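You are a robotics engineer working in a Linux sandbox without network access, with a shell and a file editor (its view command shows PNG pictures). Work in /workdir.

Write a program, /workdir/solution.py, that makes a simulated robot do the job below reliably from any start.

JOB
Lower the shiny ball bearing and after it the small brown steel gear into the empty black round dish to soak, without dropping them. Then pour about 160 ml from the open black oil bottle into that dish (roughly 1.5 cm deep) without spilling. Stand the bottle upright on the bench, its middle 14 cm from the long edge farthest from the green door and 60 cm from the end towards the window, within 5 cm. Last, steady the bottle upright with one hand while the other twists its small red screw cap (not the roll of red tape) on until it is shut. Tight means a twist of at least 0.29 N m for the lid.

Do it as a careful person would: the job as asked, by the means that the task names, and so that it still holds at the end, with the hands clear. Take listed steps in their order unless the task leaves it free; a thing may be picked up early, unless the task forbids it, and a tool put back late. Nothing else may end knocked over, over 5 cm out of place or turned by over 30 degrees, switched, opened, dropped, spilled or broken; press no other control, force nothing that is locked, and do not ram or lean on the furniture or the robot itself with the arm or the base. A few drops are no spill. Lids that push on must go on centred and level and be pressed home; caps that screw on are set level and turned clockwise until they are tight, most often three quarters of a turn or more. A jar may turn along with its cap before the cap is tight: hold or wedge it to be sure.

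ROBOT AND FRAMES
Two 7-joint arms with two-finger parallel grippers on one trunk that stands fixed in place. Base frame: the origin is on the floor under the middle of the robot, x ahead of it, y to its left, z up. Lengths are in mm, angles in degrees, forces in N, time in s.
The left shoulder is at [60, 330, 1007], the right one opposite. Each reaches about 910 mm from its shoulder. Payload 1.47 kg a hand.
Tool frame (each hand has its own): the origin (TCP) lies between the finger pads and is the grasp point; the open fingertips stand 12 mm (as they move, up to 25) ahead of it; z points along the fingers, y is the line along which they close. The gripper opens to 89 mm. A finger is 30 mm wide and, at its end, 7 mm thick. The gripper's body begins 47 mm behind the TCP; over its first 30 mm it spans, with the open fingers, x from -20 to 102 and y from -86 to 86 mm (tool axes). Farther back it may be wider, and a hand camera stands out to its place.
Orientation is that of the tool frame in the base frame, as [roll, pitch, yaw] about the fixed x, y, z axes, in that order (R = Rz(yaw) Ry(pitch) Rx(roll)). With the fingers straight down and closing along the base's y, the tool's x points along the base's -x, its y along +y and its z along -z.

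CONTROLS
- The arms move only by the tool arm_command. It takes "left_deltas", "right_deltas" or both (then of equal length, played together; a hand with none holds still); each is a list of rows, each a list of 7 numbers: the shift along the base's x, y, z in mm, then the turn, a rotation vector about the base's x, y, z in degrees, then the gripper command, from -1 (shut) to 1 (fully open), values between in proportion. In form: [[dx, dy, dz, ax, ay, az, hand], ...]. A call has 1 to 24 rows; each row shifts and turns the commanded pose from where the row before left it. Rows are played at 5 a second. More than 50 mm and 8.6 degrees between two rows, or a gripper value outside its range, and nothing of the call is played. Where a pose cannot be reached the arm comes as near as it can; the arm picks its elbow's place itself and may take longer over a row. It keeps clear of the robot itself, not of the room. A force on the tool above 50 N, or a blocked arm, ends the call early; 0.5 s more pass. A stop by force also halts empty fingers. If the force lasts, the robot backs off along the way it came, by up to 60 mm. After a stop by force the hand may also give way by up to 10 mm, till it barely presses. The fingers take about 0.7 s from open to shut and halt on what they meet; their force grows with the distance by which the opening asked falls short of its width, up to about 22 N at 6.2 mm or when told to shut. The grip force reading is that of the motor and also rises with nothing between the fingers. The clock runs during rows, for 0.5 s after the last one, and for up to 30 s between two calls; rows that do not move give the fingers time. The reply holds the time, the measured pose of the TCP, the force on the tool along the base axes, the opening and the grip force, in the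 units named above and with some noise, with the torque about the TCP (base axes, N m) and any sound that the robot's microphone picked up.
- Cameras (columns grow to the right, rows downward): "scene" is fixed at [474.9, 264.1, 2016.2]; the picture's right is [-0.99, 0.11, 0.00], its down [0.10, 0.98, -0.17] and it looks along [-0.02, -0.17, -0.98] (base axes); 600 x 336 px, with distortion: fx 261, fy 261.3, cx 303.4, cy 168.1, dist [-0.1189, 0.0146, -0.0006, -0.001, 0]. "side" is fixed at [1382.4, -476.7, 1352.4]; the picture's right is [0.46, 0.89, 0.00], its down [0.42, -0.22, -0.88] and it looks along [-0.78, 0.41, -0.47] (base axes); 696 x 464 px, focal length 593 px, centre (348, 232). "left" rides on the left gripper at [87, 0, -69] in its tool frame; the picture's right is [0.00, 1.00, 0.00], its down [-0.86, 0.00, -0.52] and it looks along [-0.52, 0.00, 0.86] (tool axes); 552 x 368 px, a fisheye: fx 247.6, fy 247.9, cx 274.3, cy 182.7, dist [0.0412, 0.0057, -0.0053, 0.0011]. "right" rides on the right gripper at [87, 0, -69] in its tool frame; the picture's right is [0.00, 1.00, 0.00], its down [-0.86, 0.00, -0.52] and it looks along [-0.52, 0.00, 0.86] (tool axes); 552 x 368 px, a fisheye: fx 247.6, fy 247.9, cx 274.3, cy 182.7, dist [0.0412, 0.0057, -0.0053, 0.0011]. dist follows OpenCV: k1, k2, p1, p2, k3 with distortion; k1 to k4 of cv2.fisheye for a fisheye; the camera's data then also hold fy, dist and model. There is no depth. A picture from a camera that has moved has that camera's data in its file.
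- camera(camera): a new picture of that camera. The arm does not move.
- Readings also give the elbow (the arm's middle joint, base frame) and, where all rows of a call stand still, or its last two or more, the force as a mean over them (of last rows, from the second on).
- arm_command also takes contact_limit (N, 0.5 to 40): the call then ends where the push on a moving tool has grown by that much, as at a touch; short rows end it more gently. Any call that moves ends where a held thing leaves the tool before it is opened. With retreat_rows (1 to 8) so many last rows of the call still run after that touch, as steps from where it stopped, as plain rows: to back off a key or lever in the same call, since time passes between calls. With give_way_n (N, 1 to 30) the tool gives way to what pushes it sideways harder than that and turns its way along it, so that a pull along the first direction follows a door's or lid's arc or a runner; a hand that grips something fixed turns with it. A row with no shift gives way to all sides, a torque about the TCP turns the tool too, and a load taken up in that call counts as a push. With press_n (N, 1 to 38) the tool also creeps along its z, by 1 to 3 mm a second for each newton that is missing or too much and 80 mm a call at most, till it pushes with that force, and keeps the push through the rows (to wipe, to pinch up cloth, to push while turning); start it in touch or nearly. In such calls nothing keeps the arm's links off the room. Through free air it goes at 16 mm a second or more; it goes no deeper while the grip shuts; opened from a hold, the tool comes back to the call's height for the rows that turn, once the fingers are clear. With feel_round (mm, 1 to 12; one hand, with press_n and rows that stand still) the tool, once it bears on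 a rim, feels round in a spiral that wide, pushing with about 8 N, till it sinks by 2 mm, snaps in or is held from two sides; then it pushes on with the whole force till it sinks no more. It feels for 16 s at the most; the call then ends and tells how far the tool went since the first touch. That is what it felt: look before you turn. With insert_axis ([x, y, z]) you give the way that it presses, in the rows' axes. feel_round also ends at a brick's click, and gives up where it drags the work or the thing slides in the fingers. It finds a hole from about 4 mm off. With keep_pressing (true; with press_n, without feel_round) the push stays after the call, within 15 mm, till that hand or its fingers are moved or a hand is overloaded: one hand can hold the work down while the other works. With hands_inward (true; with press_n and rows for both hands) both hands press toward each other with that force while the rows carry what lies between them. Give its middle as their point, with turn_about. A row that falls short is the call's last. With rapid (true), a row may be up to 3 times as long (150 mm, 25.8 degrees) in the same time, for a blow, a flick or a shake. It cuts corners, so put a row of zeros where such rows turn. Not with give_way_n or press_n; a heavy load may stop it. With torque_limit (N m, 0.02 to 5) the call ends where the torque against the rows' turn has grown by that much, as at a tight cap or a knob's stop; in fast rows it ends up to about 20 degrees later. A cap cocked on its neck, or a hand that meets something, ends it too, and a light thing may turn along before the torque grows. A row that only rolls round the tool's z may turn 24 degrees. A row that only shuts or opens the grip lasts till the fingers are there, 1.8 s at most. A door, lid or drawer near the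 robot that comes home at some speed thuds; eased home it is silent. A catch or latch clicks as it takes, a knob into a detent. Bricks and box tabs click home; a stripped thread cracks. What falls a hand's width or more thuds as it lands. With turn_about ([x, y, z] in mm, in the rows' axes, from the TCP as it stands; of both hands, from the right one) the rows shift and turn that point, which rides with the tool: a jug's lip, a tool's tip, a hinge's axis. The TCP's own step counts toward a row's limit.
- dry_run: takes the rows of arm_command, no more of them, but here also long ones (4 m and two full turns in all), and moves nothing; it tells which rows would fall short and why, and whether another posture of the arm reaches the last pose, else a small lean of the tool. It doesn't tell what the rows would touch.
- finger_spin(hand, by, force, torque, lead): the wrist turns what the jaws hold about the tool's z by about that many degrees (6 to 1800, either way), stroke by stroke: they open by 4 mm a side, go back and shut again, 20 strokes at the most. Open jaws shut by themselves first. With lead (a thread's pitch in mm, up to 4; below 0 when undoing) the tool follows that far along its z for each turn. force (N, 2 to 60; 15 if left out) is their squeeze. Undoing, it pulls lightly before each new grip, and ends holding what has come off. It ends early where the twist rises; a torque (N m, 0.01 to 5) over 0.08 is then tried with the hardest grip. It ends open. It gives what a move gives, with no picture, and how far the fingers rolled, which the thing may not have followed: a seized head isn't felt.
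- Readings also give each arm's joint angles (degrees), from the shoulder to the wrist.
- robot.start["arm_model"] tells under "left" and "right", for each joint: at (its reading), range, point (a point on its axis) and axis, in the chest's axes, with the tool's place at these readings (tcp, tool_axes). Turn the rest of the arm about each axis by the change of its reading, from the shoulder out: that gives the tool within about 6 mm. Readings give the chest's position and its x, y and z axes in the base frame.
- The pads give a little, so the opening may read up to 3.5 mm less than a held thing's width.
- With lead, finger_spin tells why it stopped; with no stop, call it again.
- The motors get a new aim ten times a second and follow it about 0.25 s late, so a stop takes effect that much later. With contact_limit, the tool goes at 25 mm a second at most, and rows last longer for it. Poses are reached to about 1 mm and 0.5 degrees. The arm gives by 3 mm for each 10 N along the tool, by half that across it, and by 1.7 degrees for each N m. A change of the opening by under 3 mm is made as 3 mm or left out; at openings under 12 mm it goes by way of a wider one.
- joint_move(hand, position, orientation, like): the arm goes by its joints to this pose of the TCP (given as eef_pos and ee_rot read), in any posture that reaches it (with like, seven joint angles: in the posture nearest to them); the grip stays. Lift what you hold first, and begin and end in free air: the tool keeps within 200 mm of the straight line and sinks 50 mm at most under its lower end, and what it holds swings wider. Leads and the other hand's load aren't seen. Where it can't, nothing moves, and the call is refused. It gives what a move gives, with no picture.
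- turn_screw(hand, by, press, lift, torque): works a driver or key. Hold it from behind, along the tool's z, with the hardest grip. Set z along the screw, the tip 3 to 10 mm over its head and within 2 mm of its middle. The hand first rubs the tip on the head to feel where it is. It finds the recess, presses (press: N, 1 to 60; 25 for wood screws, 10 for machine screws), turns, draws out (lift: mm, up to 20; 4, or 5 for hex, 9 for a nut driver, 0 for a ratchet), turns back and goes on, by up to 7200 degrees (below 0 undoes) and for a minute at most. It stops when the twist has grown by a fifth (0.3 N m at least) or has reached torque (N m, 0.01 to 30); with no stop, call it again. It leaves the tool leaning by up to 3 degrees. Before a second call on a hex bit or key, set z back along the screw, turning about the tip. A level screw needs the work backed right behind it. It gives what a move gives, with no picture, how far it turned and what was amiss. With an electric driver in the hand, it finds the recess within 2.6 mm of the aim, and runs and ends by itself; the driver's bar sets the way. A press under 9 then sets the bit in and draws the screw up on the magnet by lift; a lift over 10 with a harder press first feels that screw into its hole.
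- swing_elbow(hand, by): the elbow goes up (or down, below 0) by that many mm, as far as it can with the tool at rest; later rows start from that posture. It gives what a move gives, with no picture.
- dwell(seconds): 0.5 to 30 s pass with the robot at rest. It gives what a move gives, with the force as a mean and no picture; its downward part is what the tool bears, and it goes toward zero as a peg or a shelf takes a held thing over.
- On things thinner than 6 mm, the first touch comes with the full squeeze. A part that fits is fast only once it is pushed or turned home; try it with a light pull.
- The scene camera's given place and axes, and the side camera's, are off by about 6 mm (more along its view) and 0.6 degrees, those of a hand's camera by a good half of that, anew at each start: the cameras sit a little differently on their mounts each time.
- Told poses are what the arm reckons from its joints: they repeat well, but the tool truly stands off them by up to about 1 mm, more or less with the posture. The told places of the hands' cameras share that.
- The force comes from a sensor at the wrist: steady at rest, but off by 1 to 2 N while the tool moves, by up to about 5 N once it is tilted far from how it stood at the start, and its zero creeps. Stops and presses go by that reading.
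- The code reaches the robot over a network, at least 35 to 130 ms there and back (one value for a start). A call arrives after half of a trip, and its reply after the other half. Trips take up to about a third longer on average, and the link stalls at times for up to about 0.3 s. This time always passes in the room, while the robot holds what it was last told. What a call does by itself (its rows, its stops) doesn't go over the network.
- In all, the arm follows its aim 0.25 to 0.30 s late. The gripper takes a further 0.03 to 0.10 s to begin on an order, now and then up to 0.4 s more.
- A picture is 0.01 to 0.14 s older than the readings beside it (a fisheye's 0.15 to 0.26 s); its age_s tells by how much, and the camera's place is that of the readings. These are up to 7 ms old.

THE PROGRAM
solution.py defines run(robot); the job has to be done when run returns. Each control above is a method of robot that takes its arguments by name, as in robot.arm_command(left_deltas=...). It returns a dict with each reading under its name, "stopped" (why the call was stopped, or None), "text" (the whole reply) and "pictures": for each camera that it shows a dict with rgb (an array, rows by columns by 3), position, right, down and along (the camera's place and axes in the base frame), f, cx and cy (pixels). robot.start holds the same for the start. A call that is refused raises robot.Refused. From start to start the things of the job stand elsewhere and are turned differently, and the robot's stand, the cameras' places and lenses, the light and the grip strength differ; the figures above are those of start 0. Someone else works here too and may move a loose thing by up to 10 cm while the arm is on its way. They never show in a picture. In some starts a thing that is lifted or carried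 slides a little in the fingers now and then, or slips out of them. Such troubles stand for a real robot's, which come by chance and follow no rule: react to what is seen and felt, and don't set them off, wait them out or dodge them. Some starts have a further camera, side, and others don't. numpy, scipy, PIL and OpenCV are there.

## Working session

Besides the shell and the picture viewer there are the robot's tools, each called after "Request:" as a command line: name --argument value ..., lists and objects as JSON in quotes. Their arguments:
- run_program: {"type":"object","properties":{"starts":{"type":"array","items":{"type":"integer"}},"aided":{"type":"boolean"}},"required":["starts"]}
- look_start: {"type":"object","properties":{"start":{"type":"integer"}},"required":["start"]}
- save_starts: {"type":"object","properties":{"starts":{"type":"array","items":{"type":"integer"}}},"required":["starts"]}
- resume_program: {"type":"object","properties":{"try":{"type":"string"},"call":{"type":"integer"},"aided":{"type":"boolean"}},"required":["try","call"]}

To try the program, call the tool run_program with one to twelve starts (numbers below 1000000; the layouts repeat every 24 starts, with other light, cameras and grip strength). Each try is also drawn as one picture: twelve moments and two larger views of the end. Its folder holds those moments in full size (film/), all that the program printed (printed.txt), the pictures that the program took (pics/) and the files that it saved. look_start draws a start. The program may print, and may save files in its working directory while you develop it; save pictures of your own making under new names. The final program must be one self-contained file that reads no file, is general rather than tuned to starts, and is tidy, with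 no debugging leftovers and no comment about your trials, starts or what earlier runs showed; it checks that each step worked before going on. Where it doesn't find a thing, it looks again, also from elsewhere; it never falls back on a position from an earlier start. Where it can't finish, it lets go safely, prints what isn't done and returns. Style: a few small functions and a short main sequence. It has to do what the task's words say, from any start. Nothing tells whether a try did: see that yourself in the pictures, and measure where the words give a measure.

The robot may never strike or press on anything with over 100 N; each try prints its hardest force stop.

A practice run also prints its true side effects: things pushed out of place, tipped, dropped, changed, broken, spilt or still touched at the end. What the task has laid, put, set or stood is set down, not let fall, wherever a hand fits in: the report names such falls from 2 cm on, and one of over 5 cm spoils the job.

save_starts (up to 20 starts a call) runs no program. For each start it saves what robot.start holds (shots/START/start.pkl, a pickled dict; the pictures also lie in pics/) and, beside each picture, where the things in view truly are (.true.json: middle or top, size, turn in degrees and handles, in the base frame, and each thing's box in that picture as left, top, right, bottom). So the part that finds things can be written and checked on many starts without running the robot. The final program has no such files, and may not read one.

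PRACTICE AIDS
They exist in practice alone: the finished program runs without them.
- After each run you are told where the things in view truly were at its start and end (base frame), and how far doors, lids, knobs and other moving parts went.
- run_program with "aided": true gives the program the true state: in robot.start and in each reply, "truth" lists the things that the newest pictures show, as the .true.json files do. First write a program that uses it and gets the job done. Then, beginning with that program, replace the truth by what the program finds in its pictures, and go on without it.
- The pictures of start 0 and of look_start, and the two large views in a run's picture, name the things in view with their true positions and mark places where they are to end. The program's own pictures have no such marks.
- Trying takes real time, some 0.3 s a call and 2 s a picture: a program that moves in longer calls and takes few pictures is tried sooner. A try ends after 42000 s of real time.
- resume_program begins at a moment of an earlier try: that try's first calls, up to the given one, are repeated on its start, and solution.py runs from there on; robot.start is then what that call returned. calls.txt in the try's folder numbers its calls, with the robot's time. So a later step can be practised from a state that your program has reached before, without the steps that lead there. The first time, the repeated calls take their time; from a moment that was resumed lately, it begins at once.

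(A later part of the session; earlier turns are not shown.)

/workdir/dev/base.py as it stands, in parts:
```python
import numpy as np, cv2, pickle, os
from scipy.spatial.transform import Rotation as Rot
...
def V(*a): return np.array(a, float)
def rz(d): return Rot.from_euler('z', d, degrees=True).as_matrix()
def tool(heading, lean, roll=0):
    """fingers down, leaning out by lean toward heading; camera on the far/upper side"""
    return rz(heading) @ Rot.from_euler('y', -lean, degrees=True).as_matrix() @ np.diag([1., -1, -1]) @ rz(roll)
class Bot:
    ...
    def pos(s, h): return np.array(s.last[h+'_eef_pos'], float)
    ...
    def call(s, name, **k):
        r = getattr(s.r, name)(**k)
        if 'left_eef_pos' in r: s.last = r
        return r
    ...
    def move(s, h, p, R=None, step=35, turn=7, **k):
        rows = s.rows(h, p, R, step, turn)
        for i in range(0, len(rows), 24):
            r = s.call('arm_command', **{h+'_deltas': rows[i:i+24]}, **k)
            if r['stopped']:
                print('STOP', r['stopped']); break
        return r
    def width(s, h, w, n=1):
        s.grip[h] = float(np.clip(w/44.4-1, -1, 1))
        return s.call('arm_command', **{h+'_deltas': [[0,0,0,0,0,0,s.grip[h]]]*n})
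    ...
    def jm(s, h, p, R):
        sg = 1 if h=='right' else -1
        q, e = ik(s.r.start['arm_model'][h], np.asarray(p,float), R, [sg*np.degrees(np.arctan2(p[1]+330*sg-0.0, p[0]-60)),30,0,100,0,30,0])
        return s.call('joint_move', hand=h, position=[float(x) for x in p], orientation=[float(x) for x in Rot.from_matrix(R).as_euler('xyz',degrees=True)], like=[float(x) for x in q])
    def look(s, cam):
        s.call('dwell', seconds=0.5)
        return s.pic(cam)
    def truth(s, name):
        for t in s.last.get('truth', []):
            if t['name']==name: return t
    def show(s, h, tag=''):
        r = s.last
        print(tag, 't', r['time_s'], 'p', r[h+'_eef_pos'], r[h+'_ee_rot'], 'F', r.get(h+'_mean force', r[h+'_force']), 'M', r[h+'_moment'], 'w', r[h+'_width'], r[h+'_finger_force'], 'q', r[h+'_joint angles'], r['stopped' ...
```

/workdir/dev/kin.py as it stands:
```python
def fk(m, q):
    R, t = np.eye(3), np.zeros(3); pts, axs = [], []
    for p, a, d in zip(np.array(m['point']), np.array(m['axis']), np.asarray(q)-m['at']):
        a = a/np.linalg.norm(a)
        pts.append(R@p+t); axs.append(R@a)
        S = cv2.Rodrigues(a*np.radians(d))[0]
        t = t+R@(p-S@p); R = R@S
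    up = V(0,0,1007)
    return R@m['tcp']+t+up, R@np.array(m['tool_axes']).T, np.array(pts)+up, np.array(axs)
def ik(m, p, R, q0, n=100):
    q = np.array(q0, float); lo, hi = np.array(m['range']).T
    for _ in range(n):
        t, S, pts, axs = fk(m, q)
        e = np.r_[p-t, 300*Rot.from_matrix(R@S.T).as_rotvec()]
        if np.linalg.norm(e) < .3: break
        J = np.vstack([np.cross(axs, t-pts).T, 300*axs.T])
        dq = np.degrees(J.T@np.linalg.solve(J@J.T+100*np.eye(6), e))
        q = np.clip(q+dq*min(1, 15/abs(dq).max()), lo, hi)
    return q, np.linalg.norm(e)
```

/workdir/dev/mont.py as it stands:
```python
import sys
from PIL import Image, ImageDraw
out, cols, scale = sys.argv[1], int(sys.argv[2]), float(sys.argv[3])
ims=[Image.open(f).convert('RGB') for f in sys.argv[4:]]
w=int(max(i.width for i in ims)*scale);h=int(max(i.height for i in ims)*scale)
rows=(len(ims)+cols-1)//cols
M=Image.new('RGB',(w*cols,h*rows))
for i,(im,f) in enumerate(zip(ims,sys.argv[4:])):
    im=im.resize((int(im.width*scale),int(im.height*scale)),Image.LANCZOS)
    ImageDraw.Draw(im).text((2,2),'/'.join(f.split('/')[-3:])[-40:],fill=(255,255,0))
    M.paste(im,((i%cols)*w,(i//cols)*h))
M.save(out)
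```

```bash
cd /workdir; ls -l --time-style=full-iso dev/e3.py runs/006_start6/ runs/006_start6/pics/*.png | cut -c30-; cd runs/006_start6/pics; python3 /workdir/dev/mont.py /workdir/pics/a.png 3 1 029_right.png 033_right.png 041_right.png 068_right.png 138_left.png 153_left.png 168_left.png 182_left.png 191_right.png
```

```text
73 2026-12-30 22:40:04.574606367 +0000 dev/e3.py
99 1970-01-01 00:00:00.000000000 +0000 runs/006_start6/pics/000_left.png
98 1970-01-01 00:00:00.000000000 +0000 runs/006_start6/pics/000_right.png
52 1970-01-01 00:00:00.000000000 +0000 runs/006_start6/pics/000_scene.png
88 1970-01-01 00:00:00.000000000 +0000 runs/006_start6/pics/000_side.png
35 1970-01-01 00:00:00.000000000 +0000 runs/006_start6/pics/006_left.png
12 1970-01-01 00:00:00.000000000 +0000 runs/006_start6/pics/024_scene.png
64 1970-01-01 00:00:00.000000000 +0000 runs/006_start6/pics/029_right.png
87 1970-01-01 00:00:00.000000000 +0000 runs/006_start6/pics/033_right.png
67 1970-01-01 00:00:00.000000000 +0000 runs/006_start6/pics/041_right.png
92 1970-01-01 00:00:00.000000000 +0000 runs/006_start6/pics/043_scene.png
91 1970-01-01 00:00:00.000000000 +0000 runs/006_start6/pics/065_left.png
68 1970-01-01 00:00:00.000000000 +0000 runs/006_start6/pics/068_right.png
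44 1970-01-01 00:00:00.000000000 +0000 runs/006_start6/pics/076_left.png
51 1970-01-01 00:00:00.000000000 +0000 runs/006_start6/pics/092_left.png
42 1970-01-01 00:00:00.000000000 +0000 runs/006_start6/pics/108_left.png
57 1970-01-01 00:00:00.000000000 +0000 runs/006_start6/pics/123_left.png
94 1970-01-01 00:00:00.000000000 +0000 runs/006_start6/pics/138_left.png
01 1970-01-01 00:00:00.000000000 +0000 runs/006_start6/pics/153_left.png
92 1970-01-01 00:00:00.000000000 +0000 runs/006_start6/pics/168_left.png
78 1970-01-01 00:00:00.000000000 +0000 runs/006_start6/pics/182_left.png
67 1970-01-01 00:00:00.000000000 +0000 runs/006_start6/pics/191_right.png
15 1970-01-01 00:00:00.000000000 +0000 runs/006_start6/pics/193_side.png
34 1970-01-01 00:00:00.000000000 +0000 runs/006_start6/pics/216_right.png



446 1970-01-01 00:00:00.000000000 +0000 calls.txt
096 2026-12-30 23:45:27.028543860 +0000 film
850 1970-01-01 00:00:00.000000000 +0000 film.png
096 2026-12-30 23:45:00.434600546 +0000 pics
932 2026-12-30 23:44:57.606473075 +0000 printed.txt
116 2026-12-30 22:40:38.242653541 +0000 solution.py
```

View /workdir/pics/a.png

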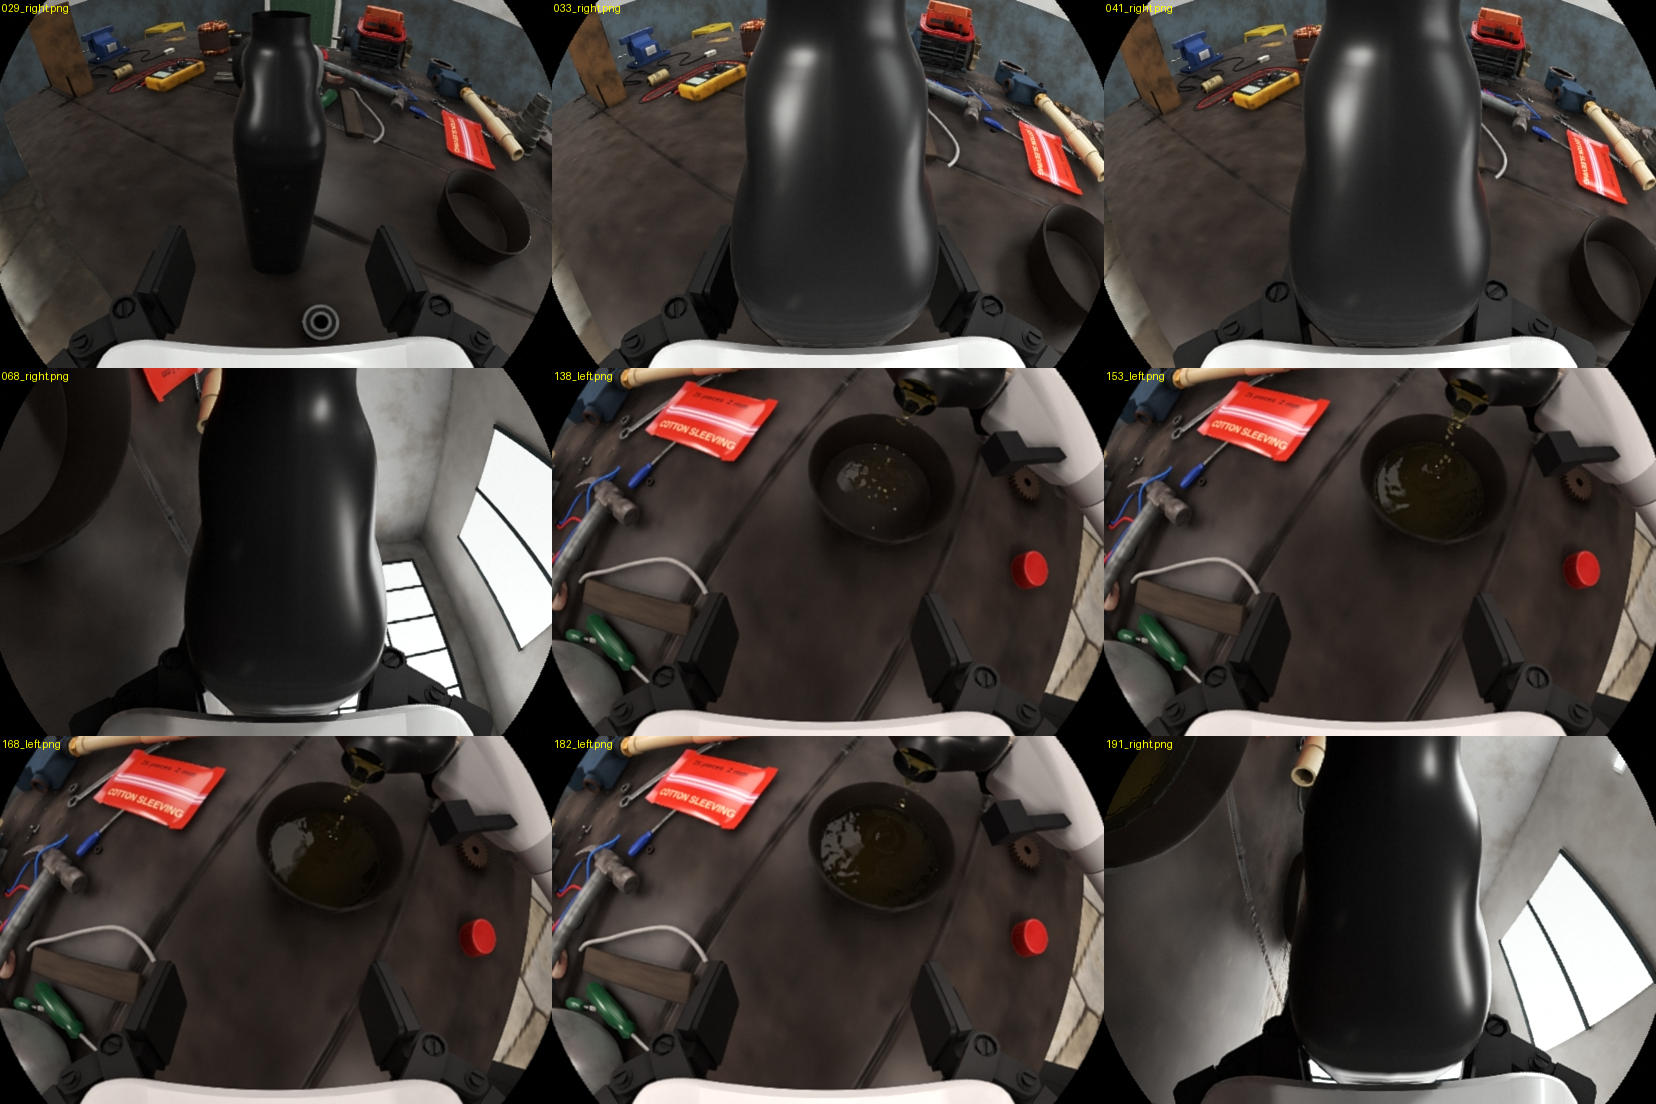

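```bash
cd /workdir; python3 - <<'E'
s=open('dev/base.py').read()
s=s.replace("import numpy as np, cv2, pickle, os","import numpy as np, cv2, pickle, os, time\nT0=time.time()")
s=s.replace("print(tag, 't', r['time_s'],","print(tag, 'rt', round(time.time()-T0), 't', r['time_s'],")
s=s.replace("r[h+'_joint angles'], r['stopped'] or '')","r[h+'_joint angles'], r['stopped'] or '', flush=True)")
s+='''    def extra(s):
        print('   TEXT', [l for l in s.last['text'].split('\\n') if not l.startswith(('left_','right_','time_s','chest'))], flush=True)
'''
open('dev/base.py','w').write(s)
E
cat > dev/e4.py <<'E'
def side_grasp(b, h, B, yaw, z=100):
    c = V(*B['centre']); c[2]=750
    R = tool(yaw,75); u = rz(yaw)[:,0]
    g = c+V(0,0,z)-22*u
    b.jm(h, g-150*R[:,2]+V(0,0,230), tool(yaw,45)); b.show(h)
    b.move(h, g-90*R[:,2], R); b.look(h); b.show(h)
    B2 = b.truth('oil bottle'); print(B2)
    if np.linalg.norm(V(*B2['centre'])-B['centre'])>3: return side_grasp(b, h, B2, yaw, z)
    b.move(h, g, R, step=15, contact_limit=4)
    return g, R
def cap_test(b, T, off):
    B = T['oil bottle']; yaw=(B['yaw']+90)%180-90
    b.jm('right', V(580,-330,1050), tool(0,0))
    b.jm('left', V(580,330,1080), tool(0,0))
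    S = T['bare back strip']['top']; c = V(S[0]-30,S[1]-250,750)
    b.move('right', c+V(0,-60,300), tool(0,0)); b.move('right', c+V(0,-60,120), tool(0,0)); b.look('right')
    c = V(*b.truth('lid')['centre']); c[2]=750
    b.width('right', 64, 2)
    b.move('right', c+V(0,0,80), tool(0,0)); b.look('right')
    b.move('right', c+V(0,0,31), tool(0,0), step=10); b.width('right', 0); b.show('right','cap held'); b.look('right')
    b.move('right', c+V(0,-30,300), tool(0,0)); b.look('right'); print(b.truth('lid'), b.pos('right'))
    b.look('scene'); B = b.truth('oil bottle')
    side_grasp(b, 'left', B, yaw); b.width('left', 0); b.show('left','steady')
    b.look('scene'); B = b.truth('oil bottle'); n = V(*B['centre']); n[2]=973; print(B)
    n = n+V(off,0,0)
    b.move('right', n+V(0,0,80), tool(0,0)); b.look('right'); b.show('right')
    b.move('right', n+V(0,0,38), tool(0,0), step=10); b.look('right'); b.show('right'); print(b.truth('lid'), b.truth('oil bottle'))
    b.move('right', n+V(0,0,8), tool(0,0), step=2, contact_limit=4); b.show('right','down'); b.extra(); b.look('right'); print(b.truth('lid'), b.truth('oil bottle'))
    if off:
        b.call('arm_command', right_deltas=[[0,0,0,0,0,0,-1]]*3, press_n=8, feel_round=5); b.show('right','feel'); b.extra(); b.look('right'); print(b.truth('lid'), b.truth('oil bottle'))
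    for i in range(4):
        b.call('finger_spin', hand='right', by=360, force=15, torque=0.4, lead=3); b.show('right','spin'); b.show('left'); b.extra(); b.look('right'); print(b.truth('lid'), b.truth('oil bottle'))
        if 'twist' in b.last['text']: break
    b.width('right', 70, 2); b.move('right', n+V(0,0,100), tool(0,0)); b.look('right'); b.look('left'); b.show('right')
    b.width('left', 88, 2); b.move('left', b.pos('left')-90*b.rot('left')[:,2], None); b.look('left'); b.look('side'); print(b.truth('lid'), b.truth('oil bottle'))
def tip(w): return np.interp(w,[0,32,42,60,88.8],[24.2,24.8,23.7,20.8,12.1])
def pinch(p, heading, lean, w, gap):
    R = tool(heading, lean); t=np.radians(max(lean,1))
    d = np.clip(2*(1/np.tan(t)-np.tan(t)),0,15)
    corner = V(p[0],p[1],750+gap)-d*rz(heading)[:,0]
    return corner-tip(w)*R[:,2]+15*R[:,0], R
def parts_test(b, T):
    b.jm('right', V(580,-330,1050), tool(0,0))
    b.jm('left', V(500,400,1150), tool(0,0))
    D = V(*T['black parts dish']['centre'])
    for name,w,off in (('new ball bearing',32,20),('steel gear',42,-19)):
        b.look('scene'); D = V(*b.truth('black parts dish')['centre'])
        hd = np.degrees(np.arctan2(D[1]+330, D[0]-60)); spot = D+off*rz(hd)[:,0]
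        dist = np.hypot(spot[0]-60, spot[1]+330)
        lean = float(np.interp(dist+3,[725,756,799,835,851,864,875,883,889],[0,10,20,30,35,40,45,50,55]))
        c = V(*T[name]['centre']); h = np.degrees(np.arctan2(c[1]+330, c[0]-60))
        p,R = pinch(c,h,lean,w,1)
        b.jm('right', p+V(0,0,200), R); b.move('right', p+V(0,0,50), R); b.width('right', w+20, 2); b.look('right')
        c = V(*b.truth(name)['centre']); p,R = pinch(c,h,lean,w+20,0); print(name, c, 'lean', lean, 'expect', p)
        b.move('right', p+V(0,0,50), R); b.move('right', p+V(0,0,8), R, step=15)
        b.move('right', p+V(0,0,-4), R, step=2, contact_limit=3); b.show('right','bench')
        p,R = pinch(c,h,lean,w,b.pos('right')[2]-p[2]+1)
        b.move('right', p, R); b.width('right',0); b.show('right','held'); b.look('right')
        b.move('right', p+V(0,0,60), R, step=15); b.look('right'); b.show('right','up'); print(b.truth(name), b.truth('black parts dish'))
        q,Q = pinch(spot,hd,lean,w,0); q[2]=p[2]
        b.move('right', q+V(0,0,60), Q, step=25); b.look('right'); b.show('right','over'); print(q, b.truth(name), b.truth('black parts dish'))
        b.move('right', q+V(0,0,-2), Q, step=3, contact_limit=2); b.show('right','floor'); b.look('right'); print(b.truth(name), b.truth('black parts dish'))
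        b.width('right', w+7, 2); b.move('right', b.pos('right')-20*Q[:,2]+V(0,0,60), Q, step=10); b.look('right'); b.show('right'); print(b.truth(name), b.truth('black parts dish'))
        b.move('right', b.pos('right')+V(-60,0,100), Q)
def weigh(b, g, R, n):
    out=[]
    for i in range(n):
        b.move('right', g, R, step=5); t = b.call('dwell', seconds=0.5)['right_mean force'][2]
        b.width('right', 0); b.move('right', g+V(0,0,6), R, step=5); w = b.call('dwell', seconds=0.5)['right_mean force'][2]
        out.append((t,w))
        if i<n-1:
            b.move('right', g+V(0,0,.5), R, step=5); b.width('right', 70)
    print('weigh', out, np.mean([t-w for t,w in out])); b.show('right')
def spill_test(b, T):
    b.jm('right', V(580,-330,1050), tool(0,0))
    b.jm('left', V(500,400,1150), tool(0,0))
    B = T['oil bottle']; yaw=(B['yaw']+90)%180-90
    g,R = side_grasp(b,'right',B,yaw); b.width('right',70)
    weigh(b,g,R,5)
    b.move('right', g+V(0,0,60), R)
    rot = lambda t: Rot.from_rotvec(np.radians(t)*rz(yaw)[:,0]).as_matrix()@R
    b.move('right', g+V(0,0,60), rot(-85), turn=8); b.call('dwell', seconds=1); b.show('right','85')
    b.move('right', g+V(0,0,60), rot(-98), turn=8); b.show('right','98')
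    for i in range(12):
        r=b.call('dwell', seconds=0.5); print(r['time_s'], r['right_mean force'][2], round(time.time()-T0))
    b.move('right', g+V(0,0,60), rot(-85), turn=8); b.call('dwell', seconds=1); b.show('right','85')
    b.move('right', g+V(0,0,60), R, turn=8); b.move('right', g+V(0,0,.5), R, step=10); b.width('right',70)
    weigh(b,g,R,5)
    b.move('right', g+V(0,0,.5), R, step=5); b.width('right', 88)
def run(robot):
    b = Bot(robot)
    T = {t['name']: t for t in robot.start['truth']}
    x = T['oil bottle']['centre'][0]
    if x==630: cap_test(b,T,0)
    elif x==646: cap_test(b,T,3)
    elif x==625: spill_test(b,T)
    else: parts_test(b,T)
    b.show('right','end')
E
cat dev/base.py dev/kin.py dev/e4.py > solution.py
```

```text
(no output)
```

Request:
run_program --starts '[14,4,17,1,7]' --aided true

```text
start 14: the program ran to its end; ended at 124 s after 60 calls; force stops 0; side effects: none; picture: runs/007_start14/film.png
truly, at the start (base frame, mm): new ball bearing middle [738.0, -296.0, 755.0], turned -84.0 degrees; black parts dish middle [891.0, -144.0, 773.0], turned 56.0 degrees; steel gear middle [637.0, -286.0, 756.0], turned 122.0 degrees; oil bottle middle [630.0, -9.0, 861.0], turned -51.0 degrees; bare back strip top [680.0, 100.0, 750.0], turned 90.0 degrees
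truly, at the end (base frame, mm): new ball bearing middle [738.0, -296.0, 755.0], turned -84.0 degrees; black parts dish middle [891.0, -144.0, 773.0], turned 56.0 degrees; steel gear middle [637.0, -286.0, 756.0], turned 122.0 degrees; oil bottle middle [631.0, -9.0, 861.0], turned -53.0 degrees; bare back strip top [680.0, 100.0, 750.0], turned 90.0 degrees; lid middle [631.0, -9.0, 965.0], turned 178.0 degrees; teal wire middle [964.0, 217.0, 813.0]
or']
{'name': 'lid', 'centre': [631.0, -8.0, 966.0], 'size': [40.0, 40.0, 22.0], 'yaw': 179.0, 'tilt': 0, 'foot_top_z': [954.0, 977.0]} {'name': 'oil bottle', 'centre': [631.0, -9.0, 862.0], 'size': [117.0, 58.0, 223.0], 'yaw': -51.0, 'tilt': 0, 'foot_top_z': [750.0, 973.0]}
spin rt 242 t 99.7 p [631.5, -9.9, 986.4] [179.7, 0.5, -31.4] F [-0.11, 0.27, -0.14] M [-0.05, -0.03, -0.01] w 58.0 0.0 q [28.8, 41.1, 0.7, 55.0, -0.2, 84.4, 60.7] the twist at the wrist rose to the torque asked for
 rt 242 t 99.7 p [616.0, 9.7, 849.3] [179.0, -74.9, -50.0] F [-0.37, -0.65, 0.43] M [0.07, 0.14, -0.03] w 56.1 27.5 q [25.1, 29.2, -2.7, 120.0, 142.4, 49.5, -159.7] the twist at the wrist rose to the torque asked for
   TEXT ['fingers rolled: 1.0', 'strokes: 2', 'stopped: the twist at the wrist rose to the torque asked for']
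{'name': 'lid', 'centre': [631.0, -9.0, 966.0], 'size': [40.0, 40.0, 22.0], 'yaw': 178.0, 'tilt': 0, 'foot_top_z': [954.0, 977.0]} {'name': 'oil bottle', 'centre': [631.0, -9.0, 862.0], 'size': [117.0, 58.0, 223.0], 'yaw': -53.0, 'tilt': 0, 'foot_top_z': [750.0, 973.0]}
spin rt 273 t 112.7 p [631.0, -9.6, 986.8] [179.8, 0.5, -33.8] F [-0.29, 0.12, -0.02] M [-0.02, -0.04, -0.01] w 58.3 0.1 q [29.0, 40.9, 0.3, 55.3, 0.2, 84.2, 63.0] the twist at the wrist rose to the torque asked for
 rt 273 t 112.7 p [616.0, 9.7, 849.3] [179.0, -74.9, -50.0] F [-0.79, -0.56, 0.06] M [0.06, 0.13, -0.01] w 56.1 27.9 q [25.1, 29.2, -2.7, 120.0, 142.4, 49.5, -159.7] the twist at the wrist rose to the torque asked for
   TEXT ['fingers rolled: 1.0', 'strokes: 2', 'stopped: the twist at the wrist rose to the torque asked for']
{'name': 'lid', 'centre': [631.0, -9.0, 966.0], 'size': [40.0, 40.0, 22.0], 'yaw': 178.0, 'tilt': 0, 'foot_top_z': [954.0, 977.0]} {'name': 'oil bottle', 'centre': [631.0, -9.0, 862.0], 'size': [117.0, 58.0, 223.0], 'yaw': -53.0, 'tilt': 0, 'foot_top_z': [750.0, 973.0]}
 rt 289 t 118.7 p [629.7, -9.8, 1054.8] [-179.7, 0.1, -6.7] F [-0.02, -0.12, -0.23] M [0.0, 0.01, 0.0] w 70.4 0.1 q [28.6, 56.0, 3.7, 17.1, -2.9, 106.9, 36.6] 
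{'name': 'lid', 'centre': [631.0, -9.0, 965.0], 'size': [40.0, 40.0, 22.0], 'yaw': 178.0, 'tilt': 0, 'foot_top_z': [954.0, 976.0]} {'name': 'oil bottle', 'centre': [631.0, -9.0, 861.0], 'size': [117.0, 58.0, 223.0], 'yaw': -53.0, 'tilt': 0, 'foot_top_z': [750.0, 973.0]}
end rt 296 t 124.2 p [629.8, -9.8, 1054.9] [-179.8, 0.2, -6.7] F [-0.06, -0.02, -0.32] M [-0.02, 0.0, 0.0] w 70.4 0.1 q [28.6, 55.5, 3.7, 17.9, -2.9, 106.6, 36.6]

start 4: the program ran to its end; ended at 132 s after 63 calls; force stops 0; side effects: none; picture: runs/007_start4/film.png
truly, at the start (base frame, mm): new ball bearing middle [736.0, -257.0, 755.0], turned -86.0 degrees; black parts dish middle [858.0, -131.0, 773.0], turned -113.0 degrees; steel gear middle [672.0, -299.0, 756.0], turned -162.0 degrees; oil bottle middle [646.0, -51.0, 861.0], turned 114.0 degrees; bare back strip top [630.0, 50.0, 750.0], turned 90.0 degrees
truly, at the end (base frame, mm): new ball bearing middle [736.0, -257.0, 755.0], turned -86.0 degrees; black parts dish middle [858.0, -131.0, 773.0], turned -113.0 degrees; steel gear middle [672.0, -299.0, 756.0], turned -162.0 degrees; oil bottle middle [646.0, -50.0, 861.0], turned 112.0 degrees; bare back strip top [630.0, 50.0, 750.0], turned 90.0 degrees; lid middle [646.0, -50.0, 966.0], turned 179.0 degrees; teal wire middle [914.0, 168.0, 813.0]; wooden packing stick middle [962.0, 53.0, 756.0], turned -157.0 degrees; green screwdriver middle [920.0, 105.0, 760.0], turned -180.0 degrees; grey cooler motor middle [948.0, 206.0, 809.0], turned 93.0 degrees; grey cable middle [980.0, 17.0, 754.0]; cooler motor shaft middle [943.0, 308.0, 810.0], turned to -0.0 degrees (shut 0.0, open 360.0); stubby screwdriver middle [1014.0, 140.0, 757.0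], turned -148.0 degrees
truly, parts that move: cooler motor shaft turns from 0 (shut) to 360 (open) degrees: -0 at the start, -0 to -0 on the way, -0 at the end
, 'centre': [646.0, -50.0, 966.0], 'size': [40.0, 40.0, 22.0], 'yaw': 179.0, 'tilt': 0, 'foot_top_z': [955.0, 977.0]} {'name': 'oil bottle', 'centre': [646.0, -50.0, 862.0], 'size': [117.0, 58.0, 223.0], 'yaw': 112.0, 'tilt': 0, 'foot_top_z': [750.0, 973.0]}
spin rt 264 t 108.1 p [646.9, -49.8, 986.1] [-179.8, 0.2, -35.4] F [0.65, 0.19, -0.26] M [-0.04, 0.07, -0.02] w 58.3 0.0 q [25.2, 38.7, 0.3, 59.2, 0.1, 82.1, 60.8] the twist at the wrist rose to the torque asked for
 rt 264 t 108.1 p [636.7, -30.1, 849.9] [-180.0, -74.6, -66.1] F [-1.05, -0.52, -0.15] M [0.04, -0.05, 0.12] w 56.0 27.9 q [10.5, 38.1, 12.6, 106.0, 116.9, 46.6, -151.1] the twist at the wrist rose to the torque asked for
   TEXT ['fingers rolled: 1.0', 'strokes: 2', 'stopped: the twist at the wrist rose to the torque asked for']
{'name': 'lid', 'centre': [646.0, -50.0, 966.0], 'size': [40.0, 40.0, 22.0], 'yaw': 179.0, 'tilt': 0, 'foot_top_z': [955.0, 977.0]} {'name': 'oil bottle', 'centre': [646.0, -50.0, 862.0], 'size': [117.0, 58.0, 223.0], 'yaw': 112.0, 'tilt': 0, 'foot_top_z': [750.0, 973.0]}
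spin rt 301 t 121.2 p [645.9, -49.6, 986.8] [-179.8, 0.2, -38.3] F [0.61, 0.05, -0.35] M [-0.03, 0.07, -0.02] w 58.3 0.2 q [25.6, 38.4, -0.2, 59.5, 0.4, 82.0, 63.7] the twist at the wrist rose to the torque asked for
 rt 301 t 121.2 p [636.6, -30.2, 849.9] [179.8, -74.7, -66.0] F [-1.14, -0.6, -0.2] M [0.02, -0.03, 0.12] w 56.0 27.5 q [10.5, 38.1, 12.6, 106.0, 116.9, 46.7, -151.1] the twist at the wrist rose to the torque asked for
   TEXT ['fingers rolled: 1.0', 'strokes: 2', 'stopped: the twist at the wrist rose to the torque asked for']
{'name': 'lid', 'centre': [646.0, -50.0, 966.0], 'size': [40.0, 40.0, 22.0], 'yaw': 179.0, 'tilt': 0, 'foot_top_z': [954.0, 977.0]} {'name': 'oil bottle', 'centre': [646.0, -50.0, 862.0], 'size': [117.0, 58.0, 223.0], 'yaw': 112.0, 'tilt': 0, 'foot_top_z': [750.0, 973.0]}
 rt 317 t 127.4 p [648.1, -51.2, 1060.8] [179.9, -0.2, -5.3] F [0.14, 0.45, -0.27] M [-0.07, 0.02, -0.01] w 69.6 0.0 q [24.2, 49.3, 4.3, 28.3, -3.5, 102.3, 31.5] 
{'name': 'lid', 'centre': [646.0, -50.0, 966.0], 'size': [40.0, 40.0, 22.0], 'yaw': 179.0, 'tilt': 0, 'foot_top_z': [955.0, 977.0]} {'name': 'oil bottle', 'centre': [646.0, -50.0, 861.0], 'size': [117.0, 58.0, 223.0], 'yaw': 112.0, 'tilt': 0, 'foot_top_z': [750.0, 973.0]}
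end rt 324 t 132.3 p [648.2, -51.3, 1060.8] [179.9, -0.2, -5.3] F [0.48, 0.22, -0.3] M [-0.05, 0.07, -0.01] w 69.6 0.0 q [24.2, 49.6, 4.3, 27.8, -3.5, 102.5, 31.5]

start 17: the program ran to its end; ended at 123 s after 97 calls; force stops 0; side effects: spilled 150 ml or g; something was spilt; picture: runs/007_start17/film.png
truly, at the start (base frame, mm): new ball bearing middle [663.0, -327.0, 755.0], turned -25.0 degrees; black parts dish middle [786.0, -21.0, 773.0], turned 94.0 degrees; steel gear middle [748.0, -220.0, 756.0], turned 110.0 degrees; oil bottle middle [625.0, 213.0, 861.0], turned -140.0 degrees; bare back strip top [630.0, 50.0, 750.0], turned 90.0 degrees; lid middle [600.0, -200.0, 761.0], turned 90.0 degrees
truly, at the end (base frame, mm): new ball bearing middle [663.0, -327.0, 755.0], turned -25.0 degrees; black parts dish middle [786.0, -21.0, 773.0], turned 94.0 degrees; steel gear middle [748.0, -220.0, 756.0], turned 110.0 degrees; oil bottle middle [625.0, 216.0, 861.0], turned -139.0 degrees; bare back strip top [630.0, 50.0, 750.0], turned 90.0 degrees; teal wire middle [914.0, 168.0, 813.0]; grey cooler motor middle [948.0, 206.0, 809.0], turned 93.0 degrees; cooler motor shaft middle [943.0, 308.0, 810.0], turned to -0.0 degrees (shut 0.0, open 360.0); green screwdriver middle [920.0, 105.0, 760.0], turned -180.0 degrees; steel drift tube middle [955.0, 332.0, 758.0], turned 114.0 degrees; wooden packing stick middle [962.0, 53.0, 756.0], turned -157.0 degrees; lid middle [600.0, -200.0, 761.0], turned 90.0 degrees; steel drift tube middle [978.0, 345.0, 758.0], turned 110.0 degrees; yellow tester middle [910.0, 485.0, 766.0], turned 90.0 degrees; grey cable middle [980.0, 17.0, 754.0]; stubby screwdriver middle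 [1014.0, 140.0, 757.0], turned -148.0 degrees
truly, parts that move: cooler motor shaft turns from 0 (shut) to 360 (open) degrees: -0 at the start, -0 to -0 on the way, -0 at the end; tester dial turns from 0 (shut) to 110 (open) degrees: 0 at the start, 0 to 0 on the way, 0 at the end
 rt 11 t 8.9 p [497.2, 105.9, 1118.5] [179.6, -44.9, 40.0] F [0.8, 2.4, -1.2] M [-0.19, -0.01, -0.16] w 88.7 0.0 q [25.5, -1.7, 19.7, 114.3, -9.4, 22.9, 12.8] 
 rt 17 t 12.9 p [541.0, 142.5, 873.3] [-179.3, -75.2, 39.8] F [1.88, 3.4, -1.79] M [0.05, -0.12, -0.21] w 88.7 0.0 q [19.1, 32.3, 27.7, 114.8, -170.6, 40.6, 159.7] 
{'name': 'oil bottle', 'centre': [625.0, 213.0, 861.0], 'size': [117.0, 58.0, 223.0], 'yaw': -140.0, 'tilt': 0, 'foot_top_z': [750.0, 973.0]}
weigh [(-1.84, -4.36), (-1.78, -4.28), (-1.51, -4.15), (-1.67, -4.26), (-1.49, -4.07)] 2.566
 rt 98 t 55.8 p [607.6, 198.5, 855.5] [-179.8, -75.1, 39.9] F [1.62, 3.24, -4.07] M [-0.01, -0.05, -0.21] w 55.7 27.3 q [23.3, 48.2, 25.7, 90.8, -169.3, 32.7, 152.9] 
85 rt 178 t 61.4 p [608.8, 198.8, 909.1] [91.4, -4.8, 114.7] F [0.87, 3.87, -3.19] M [0.05, -0.02, -0.51] w 56.0 27.2 q [50.8, 42.5, -1.1, 95.2, -146.8, 50.9, 73.9] 
98 rt 212 t 62.4 p [607.8, 199.0, 910.1] [87.8, 7.7, 114.7] F [0.8, 4.0, -3.1] M [0.02, -0.08, -0.5] w 56.0 27.7 q [54.8, 43.8, -5.4, 95.8, -147.5, 54.7, 65.2] 
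63.5 -2.82 252
64.7 -2.55 289
65.8 -2.36 323
66.9 -2.22 356
68.0 -2.1 386
69.2 -1.99 417
70.3 -1.94 442
71.4 -1.91 467
72.5 -1.89 494
73.6 -1.85 520
74.7 -1.86 543
75.8 -1.84 567
85 rt 631 t 78.4 p [608.2, 198.3, 910.2] [91.5, -4.8, 115.0] F [0.77, 3.91, -1.73] M [0.02, -0.04, -0.5] w 56.0 28.0 q [51.6, 42.2, -2.2, 95.4, -147.1, 50.2, 74.6] 
weigh [(-1.81, -2.87), (-1.84, -3.02), (-1.93, -3.09), (-2.04, -2.82), (-1.83, -2.95)] 1.06
 rt 776 t 121.3 p [609.0, 199.3, 855.3] [-179.2, -75.0, 39.2] F [1.51, 2.9, -2.95] M [0.05, -0.13, -0.19] w 55.7 27.7 q [23.4, 48.5, 25.7, 90.3, -169.2, 32.4, 153.0] 
end rt 779 t 123.2 p [607.5, 199.0, 851.2] [-179.2, -75.0, 39.2] F [1.49, 2.89, -1.99] M [0.05, -0.14, -0.21] w 87.9 0.1 q [23.4, 48.8, 25.8, 90.6, -169.5, 33.0, 153.1]

start 1: the program ran to its end; ended at 71 s after 58 calls; force stops 0; side effects: none; picture: runs/007_start1/film.png
truly, at the start (base frame, mm): new ball bearing middle [760.0, -168.0, 755.0], turned 108.0 degrees; black parts dish middle [883.0, -101.0, 773.0], turned 12.0 degrees; steel gear middle [748.0, -247.0, 756.0], turned -146.0 degrees; oil bottle middle [725.0, 293.0, 861.0], turned -68.0 degrees; bare back strip top [680.0, 150.0, 750.0], turned 90.0 degrees
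truly, at the end (base frame, mm): new ball bearing middle [904.0, -100.0, 755.0], turned 113.0 degrees; black parts dish middle [877.0, -195.0, 773.0], turned 12.0 degrees; steel gear middle [858.0, -198.0, 760.0], turned -143.0 degrees; oil bottle middle [725.0, 293.0, 861.0], turned -68.0 degrees; bare back strip top [680.0, 150.0, 750.0], turned 90.0 degrees; lid middle [650.0, -100.0, 761.0], turned 90.0 degrees; red sleeving packet middle [1084.0, -87.0, 755.0]; stepped coil former middle [1187.0, -248.0, 817.0], turned 90.0 degrees; 10 mm black nut middle [1092.0, 25.0, 752.0], turned -178.0 degrees; cream outlet pipe middle [1189.0, -141.0, 781.0], turned 113.0 degrees; small blue screwdriver middle [1107.0, -4.0, 754.0], turned -101.0 degrees; ceiling fan housing middle [1115.0, -432.0, 779.0], turned 100.0 degrees; grey cable middle [1030.0, 117.0, 754.0]
e, as far along as the tool got
held rt 79 t 52.1 p [748.6, -246.6, 778.5] [179.9, -23.8, 6.9] F [-0.07, -0.19, 0.1] M [-0.03, -0.04, 0.0] w 42.0 27.6 q [6.9, 44.0, 0.0, 94.9, -0.3, 17.3, 0.2] 
up rt 88 t 56.0 p [748.7, -246.9, 839.2] [179.9, -23.6, 6.9] F [0.1, -0.23, -1.02] M [0.05, -0.02, 0.02] w 42.0 28.2 q [6.8, 37.4, 0.1, 94.9, -0.3, 24.2, 0.2] 
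{'name': 'steel gear', 'centre': [748.0, -247.0, 816.0], 'size': [42.0, 42.0, 12.0], 'yaw': -146.0, 'tilt': 0, 'foot_top_z': [810.0, 823.0]} {'name': 'black parts dish', 'centre': [877.0, -195.0, 773.0], 'size': [136.0, 133.0, 46.0], 'yaw': 12.0, 'tilt': 0, 'foot_top_z': [750.0, 796.0]}
over rt 94 t 58.8 p [858.2, -198.1, 839.3] [-179.8, -23.5, 9.0] F [0.0, -0.17, -0.97] M [0.02, -0.02, 0.01] w 42.0 27.7 q [9.1, 68.0, 0.7, 40.0, -0.8, 48.5, 0.6] 
[ 858.79 -198.01  779.11] {'name': 'steel gear', 'centre': [857.0, -198.0, 817.0], 'size': [42.0, 42.0, 12.0], 'yaw': -144.0, 'tilt': 0, 'foot_top_z': [810.0, 823.0]} {'name': 'black parts dish', 'centre': [877.0, -195.0, 773.0], 'size': [136.0, 133.0, 46.0], 'yaw': 12.0, 'tilt': 0, 'foot_top_z': [750.0, 796.0]}
STOP stopped in row 21 (right hand): the force on the tool changed by as much as was asked; the commanded pose now lies on the row's line, as far along as the tool got
floor rt 103 t 63.6 p [858.8, -198.1, 782.9] [-179.9, -23.5, 9.5] F [0.5, 0.0, 0.2] M [0.0, -0.05, 0.02] w 42.0 27.9 q [9.0, 73.4, 0.9, 39.6, -0.8, 43.6, 0.0] stopped in row 21 (right hand): the force on the tool changed by as much as was asked; the commanded pose now lies on the row's line, as far along as the tool got
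{'name': 'steel gear', 'centre': [858.0, -198.0, 760.0], 'size': [42.0, 42.0, 12.0], 'yaw': -143.0, 'tilt': 0, 'foot_top_z': [754.0, 766.0]} {'name': 'black parts dish', 'centre': [877.0, -195.0, 773.0], 'size': [136.0, 133.0, 46.0], 'yaw': 12.0, 'tilt': 0, 'foot_top_z': [750.0, 796.0]}
 rt 113 t 69.4 p [850.8, -199.8, 860.8] [179.8, -23.8, 9.6] F [0.19, -0.07, 0.08] M [0.03, 0.01, 0.02] w 49.2 0.1 q [9.1, 62.1, 0.7, 47.6, -0.9, 46.5, 0.2] 
{'name': 'steel gear', 'centre': [858.0, -198.0, 760.0], 'size': [42.0, 42.0, 12.0], 'yaw': -143.0, 'tilt': 0, 'foot_top_z': [754.0, 766.0]} {'name': 'black parts dish', 'centre': [877.0, -195.0, 773.0], 'size': [136.0, 133.0, 46.0], 'yaw': 12.0, 'tilt': 0, 'foot_top_z': [750.0, 796.0]}
end rt 115 t 71.0 p [790.6, -199.9, 961.4] [179.8, -23.7, 9.1] F [0.6, -0.2, 0.5] M [0.02, 0.08, 0.02] w 49.2 0.0 q [10.0, 39.0, 0.4, 71.1, -1.3, 46.2, 1.9]

start 7: the program ran to its end; ended at 75 s after 58 calls; force stops 0; side effects: none; picture: runs/007_start7/film.png
truly, at the start (base frame, mm): new ball bearing middle [584.0, -4.0, 755.0], turned 146.0 degrees; black parts dish middle [861.0, -48.0, 773.0], turned 179.0 degrees; steel gear middle [614.0, -311.0, 756.0], turned 56.0 degrees; oil bottle middle [656.0, 311.0, 861.0], turned 79.0 degrees; bare back strip top [630.0, 100.0, 750.0], turned 90.0 degrees; lid middle [600.0, -150.0, 761.0], turned 90.0 degrees
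truly, at the end (base frame, mm): new ball bearing middle [880.0, -42.0, 759.0], turned 133.0 degrees; black parts dish middle [861.0, -48.0, 773.0], turned 179.0 degrees; steel gear middle [844.0, -54.0, 760.0], turned 74.0 degrees; oil bottle middle [656.0, 311.0, 861.0], turned 79.0 degrees; bare back strip top [630.0, 100.0, 750.0], turned 90.0 degrees; lid middle [600.0, -150.0, 761.0], turned 90.0 degrees; grey cable middle [980.0, 67.0, 754.0]; wooden packing stick middle [962.0, 103.0, 756.0], turned -157.0 degrees; teal wire middle [914.0, 218.0, 813.0]; 10 mm black nut middle [1042.0, -25.0, 752.0], turned -178.0 degrees; red sleeving packet middle [1034.0, -137.0, 755.0]; green screwdriver middle [920.0, 155.0, 760.0], turned -180.0 degrees; small blue screwdriver middle [1057.0, -54.0, 754.0], turned -101.0 degrees; grey cooler motor middle [948.0, 256.0, 809.0], turned 93.0 degrees; claw hammer middle [1088.0, 205.0, 788.0], turned 90.0 degrees; stubby screwdriver middle [1014.0, 190.0, 757.0], turned -148.0 degrees
far along as the tool got
held rt 80 t 54.2 p [612.7, -310.4, 778.9] [-180.0, -29.9, 1.7] F [-0.5, -0.63, -0.77] M [0.05, -0.11, 0.03] w 41.6 24.9 q [2.6, 25.3, -0.6, 134.4, -0.6, -9.6, 0.9] 
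up rt 88 t 58.4 p [613.0, -311.6, 838.9] [-180.0, -29.4, 2.2] F [-0.8, -0.49, -1.59] M [0.02, -0.11, 0.01] w 41.6 25.1 q [0.8, 15.4, 1.0, 134.8, -0.3, 0.4, -0.2] 
{'name': 'steel gear', 'centre': [614.0, -312.0, 816.0], 'size': [42.0, 42.0, 12.0], 'yaw': 57.0, 'tilt': 1, 'foot_top_z': [810.0, 822.0]} {'name': 'black parts dish', 'centre': [861.0, -48.0, 773.0], 'size': [136.0, 133.0, 46.0], 'yaw': 179.0, 'tilt': 0, 'foot_top_z': [750.0, 796.0]}
over rt 97 t 62.9 p [842.6, -53.7, 838.5] [-179.8, -29.6, 19.2] F [-0.6, -0.6, -1.6] M [0.08, -0.08, 0.03] w 41.6 25.2 q [18.3, 70.1, 3.0, 39.6, -3.6, 40.8, 1.4] 
[842.12 -54.65 779.15] {'name': 'steel gear', 'centre': [843.0, -54.0, 816.0], 'size': [42.0, 42.0, 12.0], 'yaw': 74.0, 'tilt': 0, 'foot_top_z': [810.0, 822.0]} {'name': 'black parts dish', 'centre': [861.0, -48.0, 773.0], 'size': [136.0, 133.0, 46.0], 'yaw': 179.0, 'tilt': 0, 'foot_top_z': [750.0, 796.0]}
STOP stopped in row 21 (right hand): the force on the tool changed by as much as was asked; the commanded pose now lies on the row's line, as far along as the tool got
floor rt 106 t 68.0 p [843.3, -53.9, 782.7] [179.7, -29.5, 19.5] F [-0.4, 0.0, -0.5] M [0.03, -0.14, -0.02] w 41.6 24.9 q [18.6, 76.9, 2.5, 36.1, -3.8, 37.6, 1.5] stopped in row 21 (right hand): the force on the tool changed by as much as was asked; the commanded pose now lies on the row's line, as far along as the tool got
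{'name': 'steel gear', 'centre': [844.0, -54.0, 760.0], 'size': [42.0, 42.0, 12.0], 'yaw': 74.0, 'tilt': 0, 'foot_top_z': [754.0, 766.0]} {'name': 'black parts dish', 'centre': [861.0, -48.0, 773.0], 'size': [136.0, 133.0, 46.0], 'yaw': 179.0, 'tilt': 0, 'foot_top_z': [750.0, 796.0]}
 rt 116 t 73.6 p [833.4, -56.6, 860.4] [179.7, -29.5, 19.5] F [-0.86, -0.77, -0.59] M [0.08, -0.12, 0.02] w 48.6 0.0 q [18.3, 63.4, 2.7, 48.1, -3.8, 39.0, 1.8] 
{'name': 'steel gear', 'centre': [844.0, -54.0, 760.0], 'size': [42.0, 42.0, 12.0], 'yaw': 74.0, 'tilt': 0, 'foot_top_z': [754.0, 766.0]} {'name': 'black parts dish', 'centre': [861.0, -48.0, 773.0], 'size': [136.0, 133.0, 46.0], 'yaw': 179.0, 'tilt': 0, 'foot_top_z': [750.0, 796.0]}
end rt 118 t 75.0 p [772.3, -56.5, 958.1] [-179.8, -29.4, 19.2] F [-1.0, -0.4, -1.4] M [0.04, -0.17, -0.01] w 48.6 0.0 q [19.2, 40.4, 2.8, 72.3, -4.0, 38.0, 4.1]
```

```bash
cd /workdir; ls -l --time-style=full-iso runs/*/solution.py runs/*/printed.txt | cut -c30- | tail -10
```

```text
4 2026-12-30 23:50:34.761771409 +0000 runs/007_start1/printed.txt
0 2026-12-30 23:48:38.942936482 +0000 runs/007_start1/solution.py
1 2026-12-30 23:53:36.324561744 +0000 runs/007_start14/printed.txt
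0 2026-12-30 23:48:39.610560222 +0000 runs/007_start14/solution.py
7 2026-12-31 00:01:39.175685176 +0000 runs/007_start17/printed.txt
0 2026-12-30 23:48:39.297468971 +0000 runs/007_start17/solution.py
8 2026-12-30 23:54:29.552563689 +0000 runs/007_start4/printed.txt
0 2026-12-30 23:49:04.875284826 +0000 runs/007_start4/solution.py
2 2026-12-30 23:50:37.812058647 +0000 runs/007_start7/printed.txt
0 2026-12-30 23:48:39.429408413 +0000 runs/007_start7/solution.py
```

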